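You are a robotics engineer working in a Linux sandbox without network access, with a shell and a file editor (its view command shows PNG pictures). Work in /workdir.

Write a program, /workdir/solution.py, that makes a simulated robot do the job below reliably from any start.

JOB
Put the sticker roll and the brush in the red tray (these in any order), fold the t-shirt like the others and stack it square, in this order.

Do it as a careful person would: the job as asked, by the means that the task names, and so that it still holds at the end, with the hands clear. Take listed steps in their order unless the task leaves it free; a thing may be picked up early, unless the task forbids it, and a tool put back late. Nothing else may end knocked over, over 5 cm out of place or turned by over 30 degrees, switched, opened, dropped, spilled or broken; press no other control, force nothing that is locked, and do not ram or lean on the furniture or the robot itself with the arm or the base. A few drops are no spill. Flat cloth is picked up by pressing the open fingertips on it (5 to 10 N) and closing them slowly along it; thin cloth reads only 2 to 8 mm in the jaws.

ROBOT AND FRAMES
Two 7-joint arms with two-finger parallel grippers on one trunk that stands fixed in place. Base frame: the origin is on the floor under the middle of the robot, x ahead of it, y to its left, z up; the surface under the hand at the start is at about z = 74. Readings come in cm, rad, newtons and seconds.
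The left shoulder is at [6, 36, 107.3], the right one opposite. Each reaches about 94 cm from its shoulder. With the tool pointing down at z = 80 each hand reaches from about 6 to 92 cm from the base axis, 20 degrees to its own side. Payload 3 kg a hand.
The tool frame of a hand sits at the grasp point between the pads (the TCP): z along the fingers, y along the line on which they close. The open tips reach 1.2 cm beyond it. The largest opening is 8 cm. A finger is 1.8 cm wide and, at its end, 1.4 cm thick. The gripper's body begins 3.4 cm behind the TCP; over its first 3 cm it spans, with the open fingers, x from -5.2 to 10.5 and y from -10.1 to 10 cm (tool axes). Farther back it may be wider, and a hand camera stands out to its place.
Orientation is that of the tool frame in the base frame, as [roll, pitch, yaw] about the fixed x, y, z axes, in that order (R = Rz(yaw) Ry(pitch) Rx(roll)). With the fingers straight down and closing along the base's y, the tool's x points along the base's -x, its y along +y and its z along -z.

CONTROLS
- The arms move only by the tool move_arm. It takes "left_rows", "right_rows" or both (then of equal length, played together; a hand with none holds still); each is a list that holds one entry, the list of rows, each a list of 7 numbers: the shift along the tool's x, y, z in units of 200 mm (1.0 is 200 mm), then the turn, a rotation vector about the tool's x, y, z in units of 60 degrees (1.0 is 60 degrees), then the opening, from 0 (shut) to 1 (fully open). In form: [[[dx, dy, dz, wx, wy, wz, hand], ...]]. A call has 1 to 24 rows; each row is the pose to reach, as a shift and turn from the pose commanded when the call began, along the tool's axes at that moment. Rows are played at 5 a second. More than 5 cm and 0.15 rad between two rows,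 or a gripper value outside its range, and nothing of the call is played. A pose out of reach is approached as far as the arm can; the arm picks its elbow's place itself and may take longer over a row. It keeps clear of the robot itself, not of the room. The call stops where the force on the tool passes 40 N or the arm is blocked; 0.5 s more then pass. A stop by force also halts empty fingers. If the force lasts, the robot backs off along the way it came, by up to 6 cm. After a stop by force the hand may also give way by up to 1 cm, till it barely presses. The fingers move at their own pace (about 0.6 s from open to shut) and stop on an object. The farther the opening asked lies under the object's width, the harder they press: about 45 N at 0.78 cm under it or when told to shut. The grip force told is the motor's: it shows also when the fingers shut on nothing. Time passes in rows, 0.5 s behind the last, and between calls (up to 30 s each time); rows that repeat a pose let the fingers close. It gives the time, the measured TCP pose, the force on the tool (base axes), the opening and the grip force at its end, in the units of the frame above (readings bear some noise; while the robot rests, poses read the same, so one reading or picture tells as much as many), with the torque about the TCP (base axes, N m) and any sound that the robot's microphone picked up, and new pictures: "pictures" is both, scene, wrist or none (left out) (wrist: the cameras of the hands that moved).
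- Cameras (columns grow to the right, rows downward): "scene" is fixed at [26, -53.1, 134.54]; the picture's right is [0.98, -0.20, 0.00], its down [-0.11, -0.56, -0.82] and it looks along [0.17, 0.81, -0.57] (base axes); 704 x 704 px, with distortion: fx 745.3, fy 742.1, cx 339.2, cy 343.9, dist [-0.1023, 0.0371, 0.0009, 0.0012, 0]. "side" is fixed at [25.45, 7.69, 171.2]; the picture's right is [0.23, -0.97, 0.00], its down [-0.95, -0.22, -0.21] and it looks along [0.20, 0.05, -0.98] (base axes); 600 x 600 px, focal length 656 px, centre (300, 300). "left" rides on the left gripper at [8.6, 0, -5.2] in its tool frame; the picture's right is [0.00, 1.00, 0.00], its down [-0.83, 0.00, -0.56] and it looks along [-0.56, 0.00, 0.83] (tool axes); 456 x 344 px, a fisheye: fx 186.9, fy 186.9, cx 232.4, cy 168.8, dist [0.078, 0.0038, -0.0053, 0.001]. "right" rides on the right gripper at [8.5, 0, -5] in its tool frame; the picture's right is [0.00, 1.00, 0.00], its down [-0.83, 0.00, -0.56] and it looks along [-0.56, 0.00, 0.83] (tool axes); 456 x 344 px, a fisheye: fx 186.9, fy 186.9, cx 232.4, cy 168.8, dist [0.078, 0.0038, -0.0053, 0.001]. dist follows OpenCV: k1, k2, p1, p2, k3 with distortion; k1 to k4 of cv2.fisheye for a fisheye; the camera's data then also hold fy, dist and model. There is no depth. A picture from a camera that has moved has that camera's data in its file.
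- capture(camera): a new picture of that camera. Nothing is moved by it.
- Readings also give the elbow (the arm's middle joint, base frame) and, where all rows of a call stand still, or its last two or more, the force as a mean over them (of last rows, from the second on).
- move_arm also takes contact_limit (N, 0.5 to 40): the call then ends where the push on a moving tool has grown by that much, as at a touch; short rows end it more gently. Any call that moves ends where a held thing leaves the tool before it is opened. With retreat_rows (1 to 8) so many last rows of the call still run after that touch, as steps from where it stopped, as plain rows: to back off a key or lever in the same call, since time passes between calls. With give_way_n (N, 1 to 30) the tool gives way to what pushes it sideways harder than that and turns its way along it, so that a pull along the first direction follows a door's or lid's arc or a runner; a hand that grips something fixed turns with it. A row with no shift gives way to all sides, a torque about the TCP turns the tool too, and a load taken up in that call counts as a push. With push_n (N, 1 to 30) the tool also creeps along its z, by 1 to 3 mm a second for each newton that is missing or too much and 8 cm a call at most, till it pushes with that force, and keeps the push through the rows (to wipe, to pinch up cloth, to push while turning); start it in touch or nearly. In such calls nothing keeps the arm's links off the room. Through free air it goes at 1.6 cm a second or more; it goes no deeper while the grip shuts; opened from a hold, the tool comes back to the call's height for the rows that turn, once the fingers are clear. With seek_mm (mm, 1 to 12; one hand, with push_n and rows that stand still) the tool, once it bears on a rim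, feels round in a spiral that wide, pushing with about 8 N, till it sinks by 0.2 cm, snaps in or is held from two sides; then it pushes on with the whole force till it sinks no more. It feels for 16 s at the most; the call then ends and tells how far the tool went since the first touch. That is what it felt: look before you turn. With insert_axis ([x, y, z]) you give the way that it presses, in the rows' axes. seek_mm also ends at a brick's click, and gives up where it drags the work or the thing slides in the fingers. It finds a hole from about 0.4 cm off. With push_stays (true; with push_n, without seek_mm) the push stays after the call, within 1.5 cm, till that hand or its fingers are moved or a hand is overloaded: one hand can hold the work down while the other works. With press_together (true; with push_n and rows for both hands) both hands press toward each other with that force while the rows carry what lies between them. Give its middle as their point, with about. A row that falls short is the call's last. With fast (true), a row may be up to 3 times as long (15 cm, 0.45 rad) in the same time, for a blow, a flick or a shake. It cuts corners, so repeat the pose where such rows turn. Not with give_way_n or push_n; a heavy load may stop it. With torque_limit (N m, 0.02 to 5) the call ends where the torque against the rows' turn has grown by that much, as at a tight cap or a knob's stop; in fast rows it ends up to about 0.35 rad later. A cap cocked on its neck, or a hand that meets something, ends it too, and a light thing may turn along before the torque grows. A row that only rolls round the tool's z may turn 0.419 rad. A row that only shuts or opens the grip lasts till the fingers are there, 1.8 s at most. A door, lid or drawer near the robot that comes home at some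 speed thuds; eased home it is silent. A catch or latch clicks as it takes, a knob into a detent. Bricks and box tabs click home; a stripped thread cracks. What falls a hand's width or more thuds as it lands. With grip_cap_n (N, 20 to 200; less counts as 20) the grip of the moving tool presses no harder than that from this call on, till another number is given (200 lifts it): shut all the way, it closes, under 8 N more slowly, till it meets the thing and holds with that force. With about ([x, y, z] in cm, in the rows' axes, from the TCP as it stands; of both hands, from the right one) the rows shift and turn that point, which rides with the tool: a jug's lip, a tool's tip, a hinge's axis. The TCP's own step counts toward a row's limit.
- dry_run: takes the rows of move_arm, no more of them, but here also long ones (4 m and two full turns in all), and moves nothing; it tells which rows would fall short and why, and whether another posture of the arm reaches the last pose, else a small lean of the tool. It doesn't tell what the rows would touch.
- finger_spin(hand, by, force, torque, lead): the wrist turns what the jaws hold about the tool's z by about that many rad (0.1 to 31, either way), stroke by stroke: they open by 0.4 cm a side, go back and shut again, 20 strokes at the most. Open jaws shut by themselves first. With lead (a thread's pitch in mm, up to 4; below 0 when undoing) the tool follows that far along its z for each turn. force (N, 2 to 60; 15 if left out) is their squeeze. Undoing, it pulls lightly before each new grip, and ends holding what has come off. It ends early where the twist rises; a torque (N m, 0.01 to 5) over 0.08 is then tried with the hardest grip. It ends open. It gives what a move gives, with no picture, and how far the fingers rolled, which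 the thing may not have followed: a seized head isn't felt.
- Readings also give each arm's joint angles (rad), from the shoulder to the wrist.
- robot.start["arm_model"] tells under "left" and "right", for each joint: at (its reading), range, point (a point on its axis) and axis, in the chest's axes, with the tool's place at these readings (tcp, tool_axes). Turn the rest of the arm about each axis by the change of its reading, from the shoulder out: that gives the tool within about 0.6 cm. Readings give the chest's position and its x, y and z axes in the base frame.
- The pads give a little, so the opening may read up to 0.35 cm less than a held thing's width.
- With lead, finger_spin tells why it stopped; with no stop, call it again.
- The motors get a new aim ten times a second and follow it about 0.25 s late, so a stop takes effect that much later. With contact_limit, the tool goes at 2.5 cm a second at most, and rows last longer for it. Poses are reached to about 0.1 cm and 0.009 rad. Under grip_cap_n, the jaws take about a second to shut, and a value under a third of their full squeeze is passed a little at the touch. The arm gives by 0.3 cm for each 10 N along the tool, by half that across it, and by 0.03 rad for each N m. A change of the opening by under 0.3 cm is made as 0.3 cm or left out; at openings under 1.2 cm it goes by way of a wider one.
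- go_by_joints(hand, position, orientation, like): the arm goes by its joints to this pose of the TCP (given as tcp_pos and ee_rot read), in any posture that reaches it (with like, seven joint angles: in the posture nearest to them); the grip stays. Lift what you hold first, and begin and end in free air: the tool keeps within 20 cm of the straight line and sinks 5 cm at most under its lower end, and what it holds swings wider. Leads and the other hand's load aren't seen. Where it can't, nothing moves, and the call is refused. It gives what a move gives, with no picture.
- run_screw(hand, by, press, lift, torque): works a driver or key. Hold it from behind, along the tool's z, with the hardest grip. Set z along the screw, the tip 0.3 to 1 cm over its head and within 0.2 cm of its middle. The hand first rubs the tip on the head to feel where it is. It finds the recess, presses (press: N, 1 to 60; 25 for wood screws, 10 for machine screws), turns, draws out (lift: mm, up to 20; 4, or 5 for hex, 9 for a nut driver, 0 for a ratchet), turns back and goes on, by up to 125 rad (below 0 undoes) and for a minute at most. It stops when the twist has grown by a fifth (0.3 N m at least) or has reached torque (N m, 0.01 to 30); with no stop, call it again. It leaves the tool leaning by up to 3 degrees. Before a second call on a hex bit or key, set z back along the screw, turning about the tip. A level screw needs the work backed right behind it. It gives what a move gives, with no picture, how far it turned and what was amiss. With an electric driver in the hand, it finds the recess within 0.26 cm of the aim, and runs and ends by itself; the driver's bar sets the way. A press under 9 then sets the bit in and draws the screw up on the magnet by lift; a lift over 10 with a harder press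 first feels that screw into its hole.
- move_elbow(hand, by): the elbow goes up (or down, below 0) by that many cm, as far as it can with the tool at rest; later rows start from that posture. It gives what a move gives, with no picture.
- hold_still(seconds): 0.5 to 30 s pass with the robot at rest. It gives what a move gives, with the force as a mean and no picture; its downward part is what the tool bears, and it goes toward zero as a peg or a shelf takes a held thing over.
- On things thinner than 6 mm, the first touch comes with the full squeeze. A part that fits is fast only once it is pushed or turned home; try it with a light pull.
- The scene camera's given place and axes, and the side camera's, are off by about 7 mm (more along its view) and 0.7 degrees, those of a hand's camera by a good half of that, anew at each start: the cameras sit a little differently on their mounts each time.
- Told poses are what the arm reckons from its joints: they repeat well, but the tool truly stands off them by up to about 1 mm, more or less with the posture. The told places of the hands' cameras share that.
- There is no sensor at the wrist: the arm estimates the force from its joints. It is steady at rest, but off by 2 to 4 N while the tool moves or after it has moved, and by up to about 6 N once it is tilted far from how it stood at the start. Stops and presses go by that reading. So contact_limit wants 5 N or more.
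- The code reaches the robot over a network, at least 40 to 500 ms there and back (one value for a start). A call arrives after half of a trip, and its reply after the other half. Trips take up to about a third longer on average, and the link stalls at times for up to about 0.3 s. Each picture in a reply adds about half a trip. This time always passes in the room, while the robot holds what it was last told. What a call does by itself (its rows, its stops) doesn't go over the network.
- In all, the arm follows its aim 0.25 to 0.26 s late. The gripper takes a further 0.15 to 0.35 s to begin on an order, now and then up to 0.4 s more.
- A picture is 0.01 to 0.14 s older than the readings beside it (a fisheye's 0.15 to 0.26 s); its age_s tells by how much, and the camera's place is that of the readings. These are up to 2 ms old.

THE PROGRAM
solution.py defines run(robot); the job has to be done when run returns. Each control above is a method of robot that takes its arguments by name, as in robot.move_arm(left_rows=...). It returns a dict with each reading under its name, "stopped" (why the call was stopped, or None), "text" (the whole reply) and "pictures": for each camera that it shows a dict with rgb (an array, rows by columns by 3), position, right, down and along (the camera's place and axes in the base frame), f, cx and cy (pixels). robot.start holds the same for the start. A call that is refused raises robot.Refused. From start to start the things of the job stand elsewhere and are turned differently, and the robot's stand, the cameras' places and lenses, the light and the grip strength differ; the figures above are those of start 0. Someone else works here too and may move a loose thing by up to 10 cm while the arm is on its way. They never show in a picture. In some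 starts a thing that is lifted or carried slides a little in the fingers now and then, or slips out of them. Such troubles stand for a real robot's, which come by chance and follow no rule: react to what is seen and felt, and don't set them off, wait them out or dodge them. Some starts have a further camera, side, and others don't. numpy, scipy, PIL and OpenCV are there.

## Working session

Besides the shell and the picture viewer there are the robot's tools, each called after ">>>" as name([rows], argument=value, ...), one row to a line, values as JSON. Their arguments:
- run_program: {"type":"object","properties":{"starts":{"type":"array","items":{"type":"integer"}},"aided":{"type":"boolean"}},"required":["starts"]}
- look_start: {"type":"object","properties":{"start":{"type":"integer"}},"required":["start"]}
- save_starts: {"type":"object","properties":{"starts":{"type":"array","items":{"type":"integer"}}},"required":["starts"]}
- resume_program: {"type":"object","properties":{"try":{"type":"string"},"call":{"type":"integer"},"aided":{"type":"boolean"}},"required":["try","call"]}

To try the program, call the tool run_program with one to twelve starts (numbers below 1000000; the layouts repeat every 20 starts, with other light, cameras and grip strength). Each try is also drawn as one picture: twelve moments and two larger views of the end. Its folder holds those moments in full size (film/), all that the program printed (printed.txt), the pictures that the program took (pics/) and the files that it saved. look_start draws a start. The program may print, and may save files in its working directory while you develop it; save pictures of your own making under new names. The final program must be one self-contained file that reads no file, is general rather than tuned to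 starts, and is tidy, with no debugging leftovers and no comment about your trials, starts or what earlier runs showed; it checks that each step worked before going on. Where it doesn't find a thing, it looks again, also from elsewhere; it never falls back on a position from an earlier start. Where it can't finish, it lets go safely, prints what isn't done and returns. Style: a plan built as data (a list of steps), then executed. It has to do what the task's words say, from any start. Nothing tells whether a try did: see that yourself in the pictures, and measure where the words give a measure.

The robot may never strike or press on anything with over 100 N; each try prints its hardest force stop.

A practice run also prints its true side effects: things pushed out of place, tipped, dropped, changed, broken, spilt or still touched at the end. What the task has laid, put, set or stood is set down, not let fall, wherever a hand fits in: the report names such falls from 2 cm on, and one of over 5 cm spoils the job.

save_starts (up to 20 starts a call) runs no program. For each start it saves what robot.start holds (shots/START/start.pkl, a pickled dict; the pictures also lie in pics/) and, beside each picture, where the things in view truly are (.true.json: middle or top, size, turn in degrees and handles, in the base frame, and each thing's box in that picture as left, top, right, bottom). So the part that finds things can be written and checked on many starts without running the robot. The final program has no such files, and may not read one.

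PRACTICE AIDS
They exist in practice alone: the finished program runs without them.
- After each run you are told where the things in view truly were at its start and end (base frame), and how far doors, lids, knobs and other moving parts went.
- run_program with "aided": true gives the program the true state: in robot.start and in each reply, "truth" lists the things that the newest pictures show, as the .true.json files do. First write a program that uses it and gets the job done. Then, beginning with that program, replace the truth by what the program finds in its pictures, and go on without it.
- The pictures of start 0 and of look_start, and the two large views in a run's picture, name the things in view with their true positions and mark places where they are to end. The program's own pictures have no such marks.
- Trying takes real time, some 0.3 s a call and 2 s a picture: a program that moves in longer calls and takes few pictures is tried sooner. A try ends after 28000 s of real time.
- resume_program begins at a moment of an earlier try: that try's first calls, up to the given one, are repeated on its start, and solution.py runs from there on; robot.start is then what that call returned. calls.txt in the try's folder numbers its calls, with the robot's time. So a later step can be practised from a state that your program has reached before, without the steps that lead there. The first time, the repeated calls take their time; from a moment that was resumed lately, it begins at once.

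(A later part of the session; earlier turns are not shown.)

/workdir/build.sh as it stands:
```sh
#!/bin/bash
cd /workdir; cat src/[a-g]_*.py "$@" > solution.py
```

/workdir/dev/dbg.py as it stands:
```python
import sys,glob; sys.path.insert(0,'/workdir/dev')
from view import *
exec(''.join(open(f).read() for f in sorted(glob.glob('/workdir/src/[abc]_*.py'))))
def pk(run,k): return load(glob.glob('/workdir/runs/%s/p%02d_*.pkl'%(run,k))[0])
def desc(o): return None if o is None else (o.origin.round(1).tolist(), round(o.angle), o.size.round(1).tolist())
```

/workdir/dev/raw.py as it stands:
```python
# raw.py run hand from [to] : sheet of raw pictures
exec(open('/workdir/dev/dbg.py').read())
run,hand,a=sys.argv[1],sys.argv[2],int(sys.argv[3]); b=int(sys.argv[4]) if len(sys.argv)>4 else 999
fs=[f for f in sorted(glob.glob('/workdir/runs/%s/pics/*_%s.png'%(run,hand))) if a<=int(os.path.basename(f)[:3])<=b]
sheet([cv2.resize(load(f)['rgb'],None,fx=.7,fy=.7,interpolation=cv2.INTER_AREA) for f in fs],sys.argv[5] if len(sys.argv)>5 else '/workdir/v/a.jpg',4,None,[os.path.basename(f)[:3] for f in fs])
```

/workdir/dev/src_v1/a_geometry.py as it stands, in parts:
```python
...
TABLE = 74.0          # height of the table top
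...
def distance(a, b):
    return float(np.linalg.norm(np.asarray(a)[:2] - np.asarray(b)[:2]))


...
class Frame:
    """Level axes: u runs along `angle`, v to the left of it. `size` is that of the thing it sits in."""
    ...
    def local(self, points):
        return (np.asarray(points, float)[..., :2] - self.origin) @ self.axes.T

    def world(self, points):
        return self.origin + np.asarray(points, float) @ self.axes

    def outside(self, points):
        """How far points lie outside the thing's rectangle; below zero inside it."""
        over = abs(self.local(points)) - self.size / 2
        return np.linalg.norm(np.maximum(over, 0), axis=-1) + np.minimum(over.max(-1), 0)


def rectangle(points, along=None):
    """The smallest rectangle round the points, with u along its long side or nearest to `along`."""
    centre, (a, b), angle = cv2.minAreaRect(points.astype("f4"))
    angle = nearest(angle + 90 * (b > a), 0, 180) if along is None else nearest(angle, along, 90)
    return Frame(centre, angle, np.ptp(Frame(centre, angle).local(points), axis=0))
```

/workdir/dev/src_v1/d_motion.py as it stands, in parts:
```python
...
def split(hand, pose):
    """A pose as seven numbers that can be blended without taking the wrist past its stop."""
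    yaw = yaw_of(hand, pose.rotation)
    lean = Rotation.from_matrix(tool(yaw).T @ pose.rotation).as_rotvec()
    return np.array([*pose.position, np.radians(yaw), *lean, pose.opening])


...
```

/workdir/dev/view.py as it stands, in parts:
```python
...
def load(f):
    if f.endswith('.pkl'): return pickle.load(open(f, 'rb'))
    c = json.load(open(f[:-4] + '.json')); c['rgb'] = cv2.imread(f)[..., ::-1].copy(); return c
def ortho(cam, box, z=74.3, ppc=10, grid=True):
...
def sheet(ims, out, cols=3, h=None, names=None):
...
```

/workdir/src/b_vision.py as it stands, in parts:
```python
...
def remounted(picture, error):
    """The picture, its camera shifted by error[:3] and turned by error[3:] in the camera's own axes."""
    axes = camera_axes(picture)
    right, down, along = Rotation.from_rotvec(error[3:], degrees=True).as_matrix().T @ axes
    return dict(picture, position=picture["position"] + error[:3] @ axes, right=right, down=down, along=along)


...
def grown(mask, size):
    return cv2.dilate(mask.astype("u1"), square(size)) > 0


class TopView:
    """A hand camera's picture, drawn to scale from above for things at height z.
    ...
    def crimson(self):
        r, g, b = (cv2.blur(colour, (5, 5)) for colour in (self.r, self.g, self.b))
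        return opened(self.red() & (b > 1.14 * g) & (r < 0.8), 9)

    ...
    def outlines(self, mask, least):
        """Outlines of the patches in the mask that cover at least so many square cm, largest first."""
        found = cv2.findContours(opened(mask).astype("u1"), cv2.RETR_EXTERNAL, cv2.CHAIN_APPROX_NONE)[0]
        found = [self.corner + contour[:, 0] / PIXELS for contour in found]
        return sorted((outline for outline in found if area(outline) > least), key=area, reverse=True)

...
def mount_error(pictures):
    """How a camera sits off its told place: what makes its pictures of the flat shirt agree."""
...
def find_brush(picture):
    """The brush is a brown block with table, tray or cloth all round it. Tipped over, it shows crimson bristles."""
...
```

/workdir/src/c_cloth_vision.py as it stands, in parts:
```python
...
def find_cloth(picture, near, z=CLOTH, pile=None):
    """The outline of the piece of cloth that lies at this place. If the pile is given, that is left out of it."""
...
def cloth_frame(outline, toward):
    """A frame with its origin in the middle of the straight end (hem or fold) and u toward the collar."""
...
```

>>> run_program(starts=[275,277,279,276])

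```text
start 275: the program ran to its end; ended at 383 s after 192 calls; force stops 0; side effects: none; picture: runs/038_start275/film.png
truly, at the start (base frame, cm): sticker roll middle [51.8, 13.8, 75.5], turned 76.0 degrees; red tray top [33.0, 18.0, 74.4], turned 90.0 degrees; brush middle [49.1, 23.6, 75.2], turned -79.0 degrees; teal t-shirt middle [50.9, -18.0, 74.2], its own corners (two of the hem, then the upper outer ends) [[24.9, -36.2, 74.2], [24.9, 0.2, 74.3], [63.6, 9.5, 74.3], [63.6, -45.4, 74.3]], the middle of its top edge [73.3, -18.0, 74.2], 100% lying open; red tray middle [33.0, 18.0, 75.5], turned -90.0 degrees; box lid middle [81.0, 34.0, 84.2], turned -86.0 degrees; shoe box middle [81.0, 34.0, 79.8], turned -86.0 degrees
truly, at the end (base frame, cm): sticker roll middle [33.3, 21.2, 75.9], turned 55.0 degrees; red tray top [33.0, 18.0, 74.4], turned 90.0 degrees; brush middle [33.3, 15.2, 75.6], turned 2.0 degrees; teal t-shirt middle [39.5, -59.2, 79.1], its own corners (two of the hem, then the upper outer ends) [[52.0, -55.6, 79.0], [51.1, -64.9, 79.1], [42.8, -53.5, 79.5], [41.2, -64.5, 79.4]], the middle of its top edge [51.4, -60.6, 79.3], 28% lying open; red tray middle [33.0, 18.0, 75.5], turned -90.0 degrees; folded teal t-shirt middle [41.0, -60.4, 75.0], turned -101.0 degrees; box lid middle [81.0, 34.0, 84.2], turned -86.0 degrees; shoe box middle [81.0, 34.0, 79.8], turned -86.0 degrees
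Trying to put the brush in the tray: the arm was stopped (stopped in row 7 (left hand): the held thing left the tool; the commanded pose is now the measured one)
Done

start 277: the program ran to its end; ended at 383 s after 170 calls; force stops 0; side effects: none; picture: runs/038_start277/film.png
truly, at the start (base frame, cm): sticker roll middle [60.1, 15.4, 75.5], turned 63.0 degrees; red tray top [43.0, 23.0, 74.4], turned 90.0 degrees; brush middle [62.5, 25.3, 75.2], turned 26.0 degrees; teal t-shirt middle [60.9, -13.0, 74.2], its own corners (two of the hem, then the upper outer ends) [[34.9, -31.2, 74.2], [34.9, 5.2, 74.3], [73.6, 14.5, 74.3], [73.6, -40.4, 74.3]], the middle of its top edge [83.3, -13.0, 74.2], 100% lying open; red tray middle [43.0, 23.0, 75.5], turned -90.0 degrees
truly, at the end (base frame, cm): sticker roll middle [42.9, 19.8, 75.9], turned 43.0 degrees; red tray top [43.0, 23.0, 74.4], turned 90.0 degrees; brush middle [43.2, 26.0, 75.6], turned -1.0 degrees; teal t-shirt middle [56.5, -54.7, 79.1], its own corners (two of the hem, then the upper outer ends) [[63.5, -42.5, 78.9], [69.4, -51.8, 78.2], [53.7, -48.3, 79.3], [60.9, -58.9, 79.3]], the middle of its top edge [67.5, -49.8, 78.5], 28% lying open; red tray middle [43.0, 23.0, 75.5], turned -90.0 degrees; folded teal t-shirt middle [56.3, -56.1, 77.1], turned -66.0 degrees; folded teal t-shirt middle [57.8, -55.0, 75.0], turned -68.0 degrees
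Done

start 279: the program ran to its end; ended at 342 s after 176 calls; force stops 0; side effects: none; picture: runs/038_start279/film.png
truly, at the start (base frame, cm): sticker roll middle [49.4, 16.4, 75.5], turned 40.0 degrees; red tray top [33.0, 23.0, 74.4], turned 90.0 degrees; brush middle [60.6, 23.4, 75.2], turned 156.0 degrees; teal t-shirt middle [50.9, -13.0, 74.2], its own corners (two of the hem, then the upper outer ends) [[24.9, -31.2, 74.2], [24.9, 5.2, 74.3], [63.6, 14.5, 74.3], [63.6, -40.5, 74.3]], the middle of its top edge [73.3, -13.0, 74.2], 100% lying open; box lid middle [81.0, 39.0, 84.2], turned -86.0 degrees; red tray middle [33.0, 23.0, 75.5], turned -90.0 degrees; shoe box middle [81.0, 39.0, 79.8], turned -86.0 degrees
truly, at the end (base frame, cm): sticker roll middle [33.1, 25.9, 75.9], turned 36.0 degrees; red tray top [33.0, 23.0, 74.4], turned 90.0 degrees; brush middle [33.2, 19.7, 75.6], turned 180.0 degrees; teal t-shirt middle [38.7, -53.0, 79.2], its own corners (two of the hem, then the upper outer ends) [[49.8, -46.7, 79.1], [51.6, -54.5, 79.1], [39.9, -46.7, 79.5], [41.9, -58.7, 79.1]], the middle of its top edge [50.3, -50.7, 79.3], 27% lying open; red tray middle [33.0, 23.0, 75.5], turned -90.0 degrees; folded teal t-shirt middle [38.6, -52.9, 77.1], turned -80.0 degrees; folded teal t-shirt middle [40.2, -51.6, 75.0], turned -82.0 degrees; box lid middle [81.0, 39.0, 84.2], turned -86.0 degrees; shoe box middle [81.0, 39.0, 79.8], turned -86.0 degrees
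Done

start 276: the program ran to its end; ended at 330 s after 175 calls; force stops 0; side effects: none; picture: runs/038_start276/film.png
truly, at the start (base frame, cm): sticker roll middle [55.2, 2.1, 75.5], turned 109.0 degrees; red tray top [43.0, 13.0, 74.4], turned 90.0 degrees; brush middle [64.2, 23.7, 75.2], turned 21.0 degrees; teal t-shirt middle [60.9, -23.0, 74.2], its own corners (two of the hem, then the upper outer ends) [[34.9, -41.2, 74.2], [34.9, -4.8, 74.3], [73.6, 4.5, 74.3], [73.6, -50.5, 74.3]], the middle of its top edge [83.3, -23.0, 74.2], 100% lying open; red tray middle [43.0, 13.0, 75.5], turned -90.0 degrees; box lid middle [91.0, 29.0, 84.2], turned -86.0 degrees; shoe box middle [91.0, 29.0, 79.8], turned -86.0 degrees
truly, at the end (base frame, cm): sticker roll middle [42.7, 9.7, 75.9], turned 89.0 degrees; red tray top [43.0, 13.0, 74.4], turned 90.0 degrees; brush middle [43.2, 15.5, 75.6], turned 0.0 degrees; teal t-shirt middle [50.4, -65.4, 79.1], its own corners (two of the hem, then the upper outer ends) [[59.7, -55.7, 79.1], [63.8, -64.0, 79.1], [50.1, -58.9, 79.5], [54.0, -70.3, 79.1]], the middle of its top edge [60.9, -60.5, 78.9], 28% lying open; red tray middle [43.0, 13.0, 75.5], turned -90.0 degrees; folded teal t-shirt middle [50.7, -65.0, 77.1], turned -64.0 degrees; folded teal t-shirt middle [51.5, -64.2, 75.0], turned -66.0 degrees; box lid middle [91.0, 29.0, 84.2], turned -86.0 degrees
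Done
```

```bash
cd /workdir; python3 dev/fin.py 038 "275:40.1,-60.0,-98 276:50.7,-65.0,-64 277:56.3,-56.1,-66 279:38.6,-52.9,-80"; python3 dev/raw.py 038_start275 left 28 62 /workdir/v/c.jpg
```

```text
275 beyond pile: collar 0.8 fold 0.4 left 1.1 right -0.5 | outline 25.3 x 21.9 turned 3.0 fill 0.92 | collar off 1.3 | creased 8
276 beyond pile: collar 0.7 fold 0.1 left -0.3 right 0.2 | outline 25.2 x 21.4 turned 0.6 fill 0.92 | collar off -0.5 | creased 7
277 beyond pile: collar 2.6 fold -1.0 left 1.3 right -0.1 | outline 25.8 x 22.0 turned 3.8 fill 0.88 | collar off 1.4 | creased 10
279 beyond pile: collar 1.4 fold -0.4 left -0.2 right -0.1 | outline 25.2 x 21.1 turned 1.3 fill 0.91 | collar off 0.3 | creased 12
```

View /workdir/v/a.jpg

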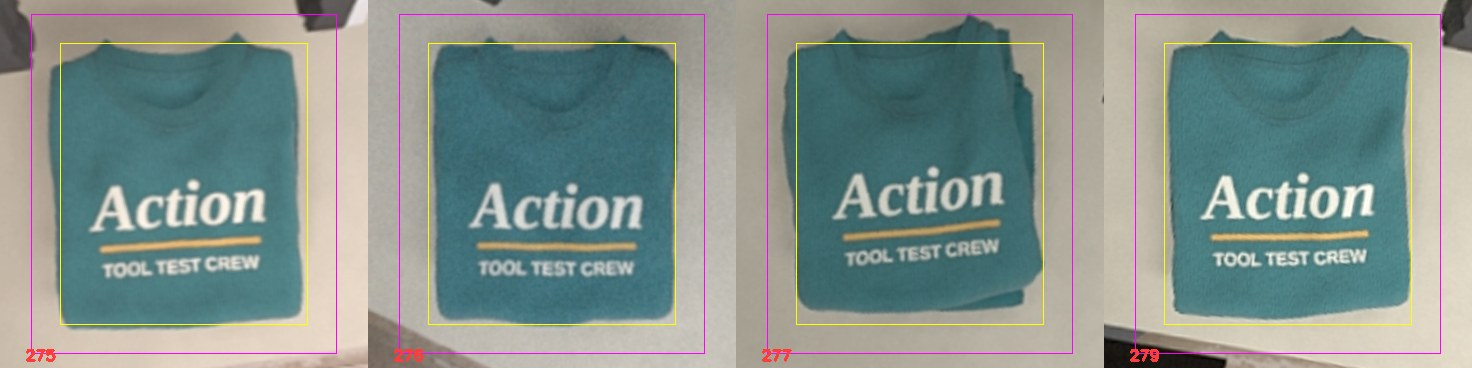

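View /workdir/v/c.jpg

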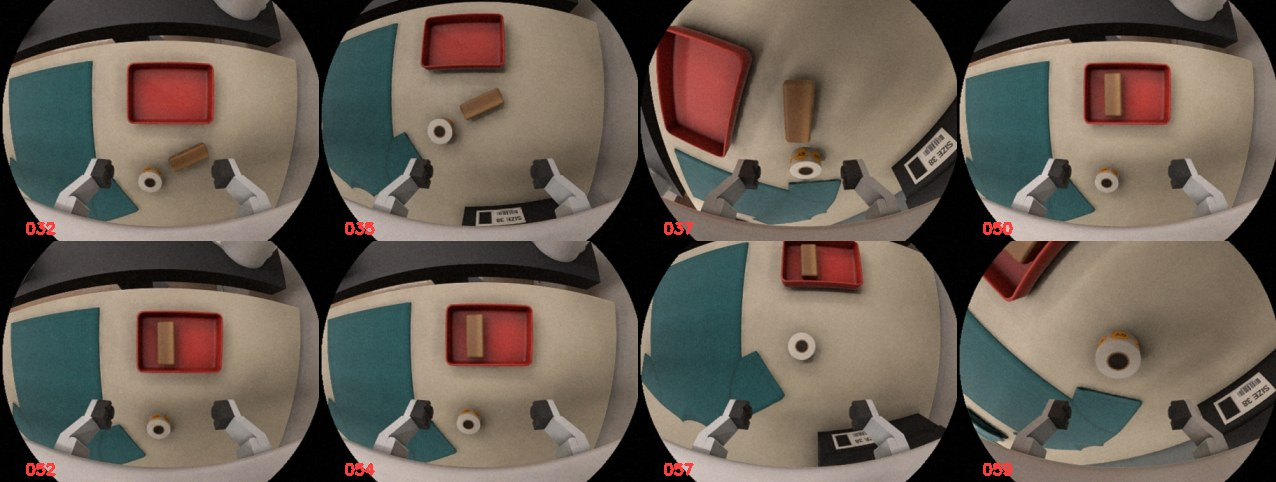

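```bash
cd /workdir; cat > dev/seq.py <<'E'
# seq.py run : the right camera's pictures of the shirt, from above
exec(open('/workdir/dev/dbg.py').read())
ld=lambda f:{k:(np.array(v) if isinstance(v,list) else v) for k,v in load(f).items()}
r=glob.glob('/workdir/runs/'+sys.argv[1])[0]; fs=[f for f in sorted(glob.glob(r+'/pics/*_right.png')) if '000_' not in f]
err=mount_error([ld(f) for f in fs[:3]]); ims=[];names=[]
if len(sys.argv)==2: print([(os.path.basename(f)[:3],np.round(ld(f)['position']).astype(int).tolist()) for f in fs]); sys.exit()
for a in sys.argv[2:]:
    n,x,y,z,h=a.split(','); x,y,z,h=map(float,(x,y,z,h)); p=remounted(ld(r+'/pics/%s_right.png'%n),err)
    ims.append(ortho(p,(x-h,x+h,y-h,y+h),z,160/h,False)); names.append(n)
sheet(ims,'/workdir/v/a.jpg',4,None,names)
E
python3 dev/seq.py 038_start277
```

```text
[('003', [52, -48, 118]), ('007', [46, -36, 112]), ('011', [57, -20, 120]), ('060', [60, -13, 118]), ('074', [60, -13, 118]), ('077', [60, -17, 118]), ('091', [60, -17, 118]), ('093', [59, -14, 118]), ('095', [60, -14, 118]), ('105', [35, -31, 108]), ('113', [51, -15, 110]), ('115', [52, -15, 110]), ('130', [58, -15, 110]), ('132', [57, -56, 110]), ('135', [62, -16, 110]), ('146', [62, -16, 110]), ('149', [62, -15, 110]), ('152', [57, -56, 110]), ('161', [70, -43, 110]), ('163', [57, -56, 110]), ('166', [57, -56, 108]), ('168', [70, -43, 110]), ('179', [57, -56, 108]), ('204', [57, -56, 108]), ('206', [57, -56, 108])]
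```

```bash
cd /workdir; python3 dev/seq.py 038_start277 095,60,-14,74.5,28 113,51,-15,75,18 130,61,-15,75,18 146,61,-15,75,18 163,70,-50,76,28 168,82,-45,75,18 179,57,-56,79,18 206,57,-56,79,18
```

```text
(no output)
```

View /workdir/v/a.jpg

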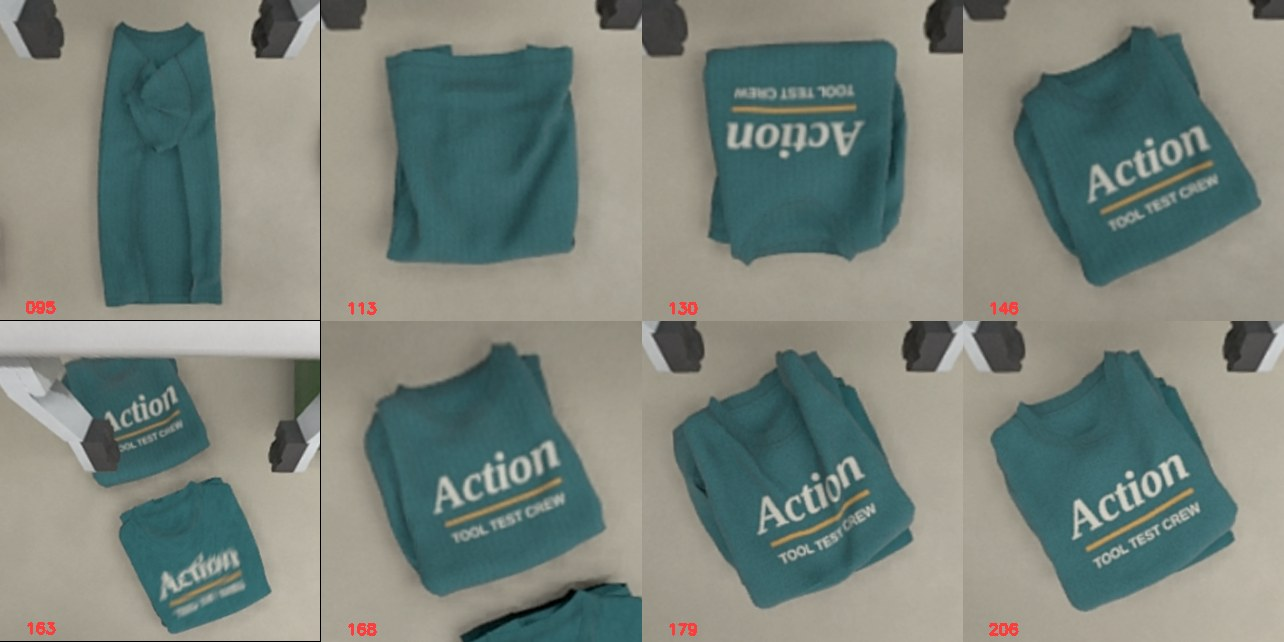

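```bash
cd /workdir; cat > dev/sh.py <<'E'
exec(open('/workdir/dev/dbg.py').read())
ld=lambda f:{k:(np.array(v) if isinstance(v,list) else v) for k,v in load(f).items()}
import multiprocessing as mp
def one(r):
    fs=[f for f in sorted(glob.glob(r+'/pics/*_right.png')) if '000_' not in f]
    err=mount_error([ld(f) for f in fs[:3]]); out=[]; best=None; half=None
    for f in fs[3:10]:
        p=remounted(ld(f),err); eye=p['position']
        if eye[2]<116: continue
        o=find_cloth(p,eye[:2])
        if o is None: continue
        try: s=cloth_frame(o,0)
        except Exception: continue
        if s.size[1]<24 and best is None: best=(p,o,s)
        if 24<s.size[1]<32 and half is None: half=(p,o,s)
    if best is None: return r[-12:],None
    def prof(o,s,side):
        hem=Frame(s.origin,0); u,v=hem.local(o).T; L=u.max()
        return [float((side*v[abs(u-a)<0.5]).max()) for a in (2,15,28,L-12,L-4.5)]
    p,o,s=best; l,rr=prof(o,s,1),prof(o,s,-1); h=prof(half[1],half[2],1)
    c=centre_=s.world([25,0]); im=ortho(p,(c[0]-28,c[0]+28,c[1]-14,c[1]+14),74.5,4.4,False)
    return r[-12:]+' first %s | left %s right %s'%(np.round(np.array(h[1:])-h[0],1),np.round(l,1),np.round(rr,1)),im
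with mp.Pool(2) as P: res=P.map(one,sorted(sum([glob.glob('/workdir/runs/'+a+'_*') for a in sys.argv[1:]],[])))
for l,_ in res: print(l)
sheet([i for _,i in res if i is not None],'/workdir/v/a.jpg',9,None,[l[9:12] for l,i in res if i is not None])
E
timeout 550 python3 dev/sh.py 029 030 038
```

```text
029_start260 first [ 0.2  0.3  0.2 -0.3] | left [10.3 10.4 10.6 10.4  9.9] right [10.2 10.4 10.4 10.2  9.7]
029_start261 first [ 0.3  0.2  0.  -0.3] | left [10.1 10.6 10.6 10.2  9.9] right [10.3 10.8 10.8 10.6 10.3]
029_start262 first [0.5 0.7 0.8 0.2] | left [10.3 10.6 10.8 10.8 10.1] right [10.1 10.2  9.9  9.9  9.6]
029_start263 first [0.5 0.7 0.3 0. ] | left [10.4 10.7 10.9 10.6 10.1] right [10.6 10.6 10.3  9.9  9.3]
029_start264 first [ 0.3  0.5  0.3 -0.2] | left [10.2 10.5 10.5 10.4  9.9] right [10.1 10.3 10.1 10.   9.6]
029_start265 first [ 0.3  0.3  0.2 -0.3] | left [10.1 10.6 10.4 10.1  9.8] right [10.2 10.6 10.6 10.2  9.7]
029_start266 first [-0.7 -0.8 -1.3 -2. ] | left [10.2  9.9  9.5  9.2  8.4] right [10.5 10.8 11.  10.6 10. ]
029_start267 first [0.3 0.5 0.3 0. ] | left [10.1 10.5 10.5 10.3 10. ] right [10.  10.5 10.   9.9 10. ]
029_start268 first [ 0.3  0.2 -0.3 -1. ] | left [ 9.9 10.2 10.   9.7  9.2] right [ 9.8 11.  10.8 10.6 10.1]
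029_start269 first [1.5 1.5 1.3 1. ] | left [10.3 11.7 11.7 11.5 11. ] right [10.  10.   9.3  9.   8.3]
029_start270 first [0.5 0.5 0.2 0. ] | left [10.2 10.5 10.5 10.5 10. ] right [10.2 10.3 10.2  9.7  9. ]
029_start271 first [0.3 0.5 0.3 0.2] | left [10.4 10.8 10.8 10.6 10.3] right [10.4 10.6 10.4 10.6 10.4]
030_start272 first [ 0.2  0.  -0.2 -0.3] | left [10.  10.2 10.2 10.   9.9] right [ 9.8 10.6 10.6 10.8 10.6]
030_start273 first [0.8 0.7 0.5 0.2] | left [10.3 11.2 11.  10.7 10.3] right [10.3 10.3 10.   9.5  9.2]
030_start274 first [1.2 1.3 1.3 0.8] | left [ 9.7 10.8 11.  11.  10.5] right [ 9.7 10.3 10.2  9.8  9.2]
030_start275
030_start276 first [0.8 1.  1.  0.5] | left [10.1 10.8 11.  11.1 10.6] right [ 9.9 10.4 10.   9.7  9.4]
030_start277 first [ 0.3  0.3  0.  -0.8] | left [10.5 10.9 11.  10.9 10.2] right [10.3 10.3  9.6  8.3  7. ]
030_start278 first [0.3 0.5 0.5 0.3] | left [10.1 10.4 10.8 10.8 10.4] right [10.1 10.4 10.2  9.9  9.6]
030_start279 first [ 0.3  0.3  0.5 -0.2] | left [10.3 10.5 10.7 10.8 10.2] right [10.3 10.5 10.3 10.3  9.8]
030_start286 first [ 0.   0.  -0.2 -0.7] | left [10.  10.  10.   9.8  9.3] right [ 9.9 10.5 10.5 10.4  9.9]
030_start290 first [ 0.2  0.2  0.  -0.3] | left [11.  11.4 11.2 11.2 10.7] right [11.  10.5  9.6  9.1  8.6]
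038_start275 first [ 0.2  0.2 -0.2 -0.3] | left [10.3 10.4 10.4 10.3  9.9] right [10.2 10.6 10.7 10.6 10.2]
038_start276 first [ 0.2  0.3  0.2 -0.2] | left [10.3 10.6 10.6 10.5 10.1] right [10.2 10.4 10.4 10.2  9.9]
038_start277 first [ 1.2  1.   0.3 -0.7] | left [10.3 11.3 11.2 10.3  9.2] right [10.5 10.3  9.7  8.8  7.8]
038_start279 first [0.5 0.7 0.5 0.3] | left [10.1 10.6 10.6 10.4 10.1] right [10.1 10.6 10.4 10.1  9.8]
```

```bash
cd /workdir; grep capture runs/030_start275/calls.txt | sed -n '12,15p'; printf '\nPLAN[3:] = PLAN[-1:]\n' > dev/short.py; ./build.sh dev/short.py
```

```text
29 52.6 s capture
39 70.4 s capture
41 72.9 s capture
43 75.4 s capture
```

>>> resume_program(try="030_start275", call=42)

```text
start 275: the program ran to its end; ended at 159 s after 45 calls; force stops 0; side effects: none; picture: runs/039_start275/film.png
truly, at the start (base frame, cm): sticker roll middle [51.8, 13.8, 75.5], turned 76.0 degrees; red tray top [33.0, 18.0, 74.4], turned 90.0 degrees; brush middle [49.1, 23.6, 75.2], turned -79.0 degrees; teal t-shirt middle [50.9, -18.0, 74.2], its own corners (two of the hem, then the upper outer ends) [[24.9, -36.2, 74.2], [24.9, 0.2, 74.3], [63.6, 9.5, 74.3], [63.6, -45.4, 74.3]], the middle of its top edge [73.3, -18.0, 74.2], 100% lying open; red tray middle [33.0, 18.0, 75.5], turned -90.0 degrees; box lid middle [81.0, 34.0, 84.2], turned -86.0 degrees; shoe box middle [81.0, 34.0, 79.8], turned -86.0 degrees
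truly, at the end (base frame, cm): sticker roll middle [33.3, 21.2, 75.9], turned 56.0 degrees; red tray top [33.0, 18.0, 74.4], turned 90.0 degrees; brush middle [33.4, 15.2, 75.6], turned 1.0 degrees; teal t-shirt middle [50.9, -18.0, 74.2], its own corners (two of the hem, then the upper outer ends) [[24.9, -36.2, 74.2], [24.9, 0.2, 74.3], [63.6, 9.5, 74.3], [63.6, -45.4, 74.3]], the middle of its top edge [73.3, -18.0, 74.2], 100% lying open; red tray middle [33.0, 18.0, 75.5], turned -90.0 degrees; folded teal t-shirt middle [40.2, -60.0, 77.1], turned -98.0 degrees; folded teal t-shirt middle [41.1, -60.4, 75.0], turned -101.0 degrees; box lid middle [81.0, 34.0, 84.2], turned -86.0 degrees; shoe box middle [81.0, 34.0, 79.8], turned -86.0 degrees
Done
```

```bash
cd /workdir; ./build.sh; python3 - <<'E'
exec(open('/workdir/dev/dbg.py').read())
ld=lambda f:{k:(np.array(v) if isinstance(v,list) else v) for k,v in load(f).items()}
fs=sorted(glob.glob('/workdir/runs/039_start275/pics/*_left.png'))[4:]
ims=[];names=[]
for f in fs:
    p=ld(f); v=TopView(p,TABLE+1.6); b=[desc(rectangle(o)) for o in v.outlines(grown(v.crimson(),3),5)]
    print(os.path.basename(f)[:3],b,[desc(x) for x in find_brush(p)][:1])
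    if distance(p['position'],(33,18))<6:
        m=Frame((33.4,15.2),1,(6,1.8)).outside(v.xy)<0
        if m.any(): print('   ',[np.percentile(c[m],[5,50,95]).round(2).tolist() for c in (v.r,v.b/v.g,v.g)])
        ims.append(ortho(p,(23,43,7,29),75.6,12,False)); names.append(os.path.basename(f)[:3])
sheet(ims[-4:],'/workdir/v/a.jpg',4,None,names[-4:])
E
```

```text
071 [([49.6, 31.8], -62, [7.8, 2.7])] [([49.6, 31.8], -62, [8.5, 3.4])]
074 [([49.7, 31.0], -61, [8.3, 2.8])] [([49.7, 31.0], -61, [8.5, 3.4])]
085 [([33.3, 15.4], 0, [7.7, 2.5])] [([33.3, 15.4], 0, [8.5, 3.4])]
    [[0.61, 0.64, 0.67], [1.17, 1.24, 1.3], [0.21, 0.23, 0.26]]
088 [([33.4, 15.6], 0, [7.7, 2.3])] [([33.4, 15.6], 0, [8.5, 3.4])]
    [[0.61, 0.64, 0.66], [1.14, 1.23, 1.3], [0.2, 0.22, 0.25]]
090 [([33.2, 15.5], 0, [7.5, 2.5])] [([33.2, 15.5], 0, [8.5, 3.4])]
    [[0.61, 0.64, 0.66], [1.15, 1.23, 1.31], [0.21, 0.23, 0.24]]
092 [([32.4, 15.8], 0, [8.2, 2.5])] [([32.4, 15.8], 0, [8.5, 3.4])]
095 [] []
106 [([33.2, 15.5], 0, [8.0, 2.5])] [([33.2, 15.5], 0, [8.5, 3.4])]
    [[0.61, 0.64, 0.66], [1.17, 1.23, 1.29], [0.21, 0.23, 0.25]]
109 [([33.1, 15.3], 0, [7.8, 2.7])] [([33.1, 15.3], 0, [8.5, 3.4])]
    [[0.61, 0.63, 0.66], [1.17, 1.24, 1.3], [0.21, 0.23, 0.25]]
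```

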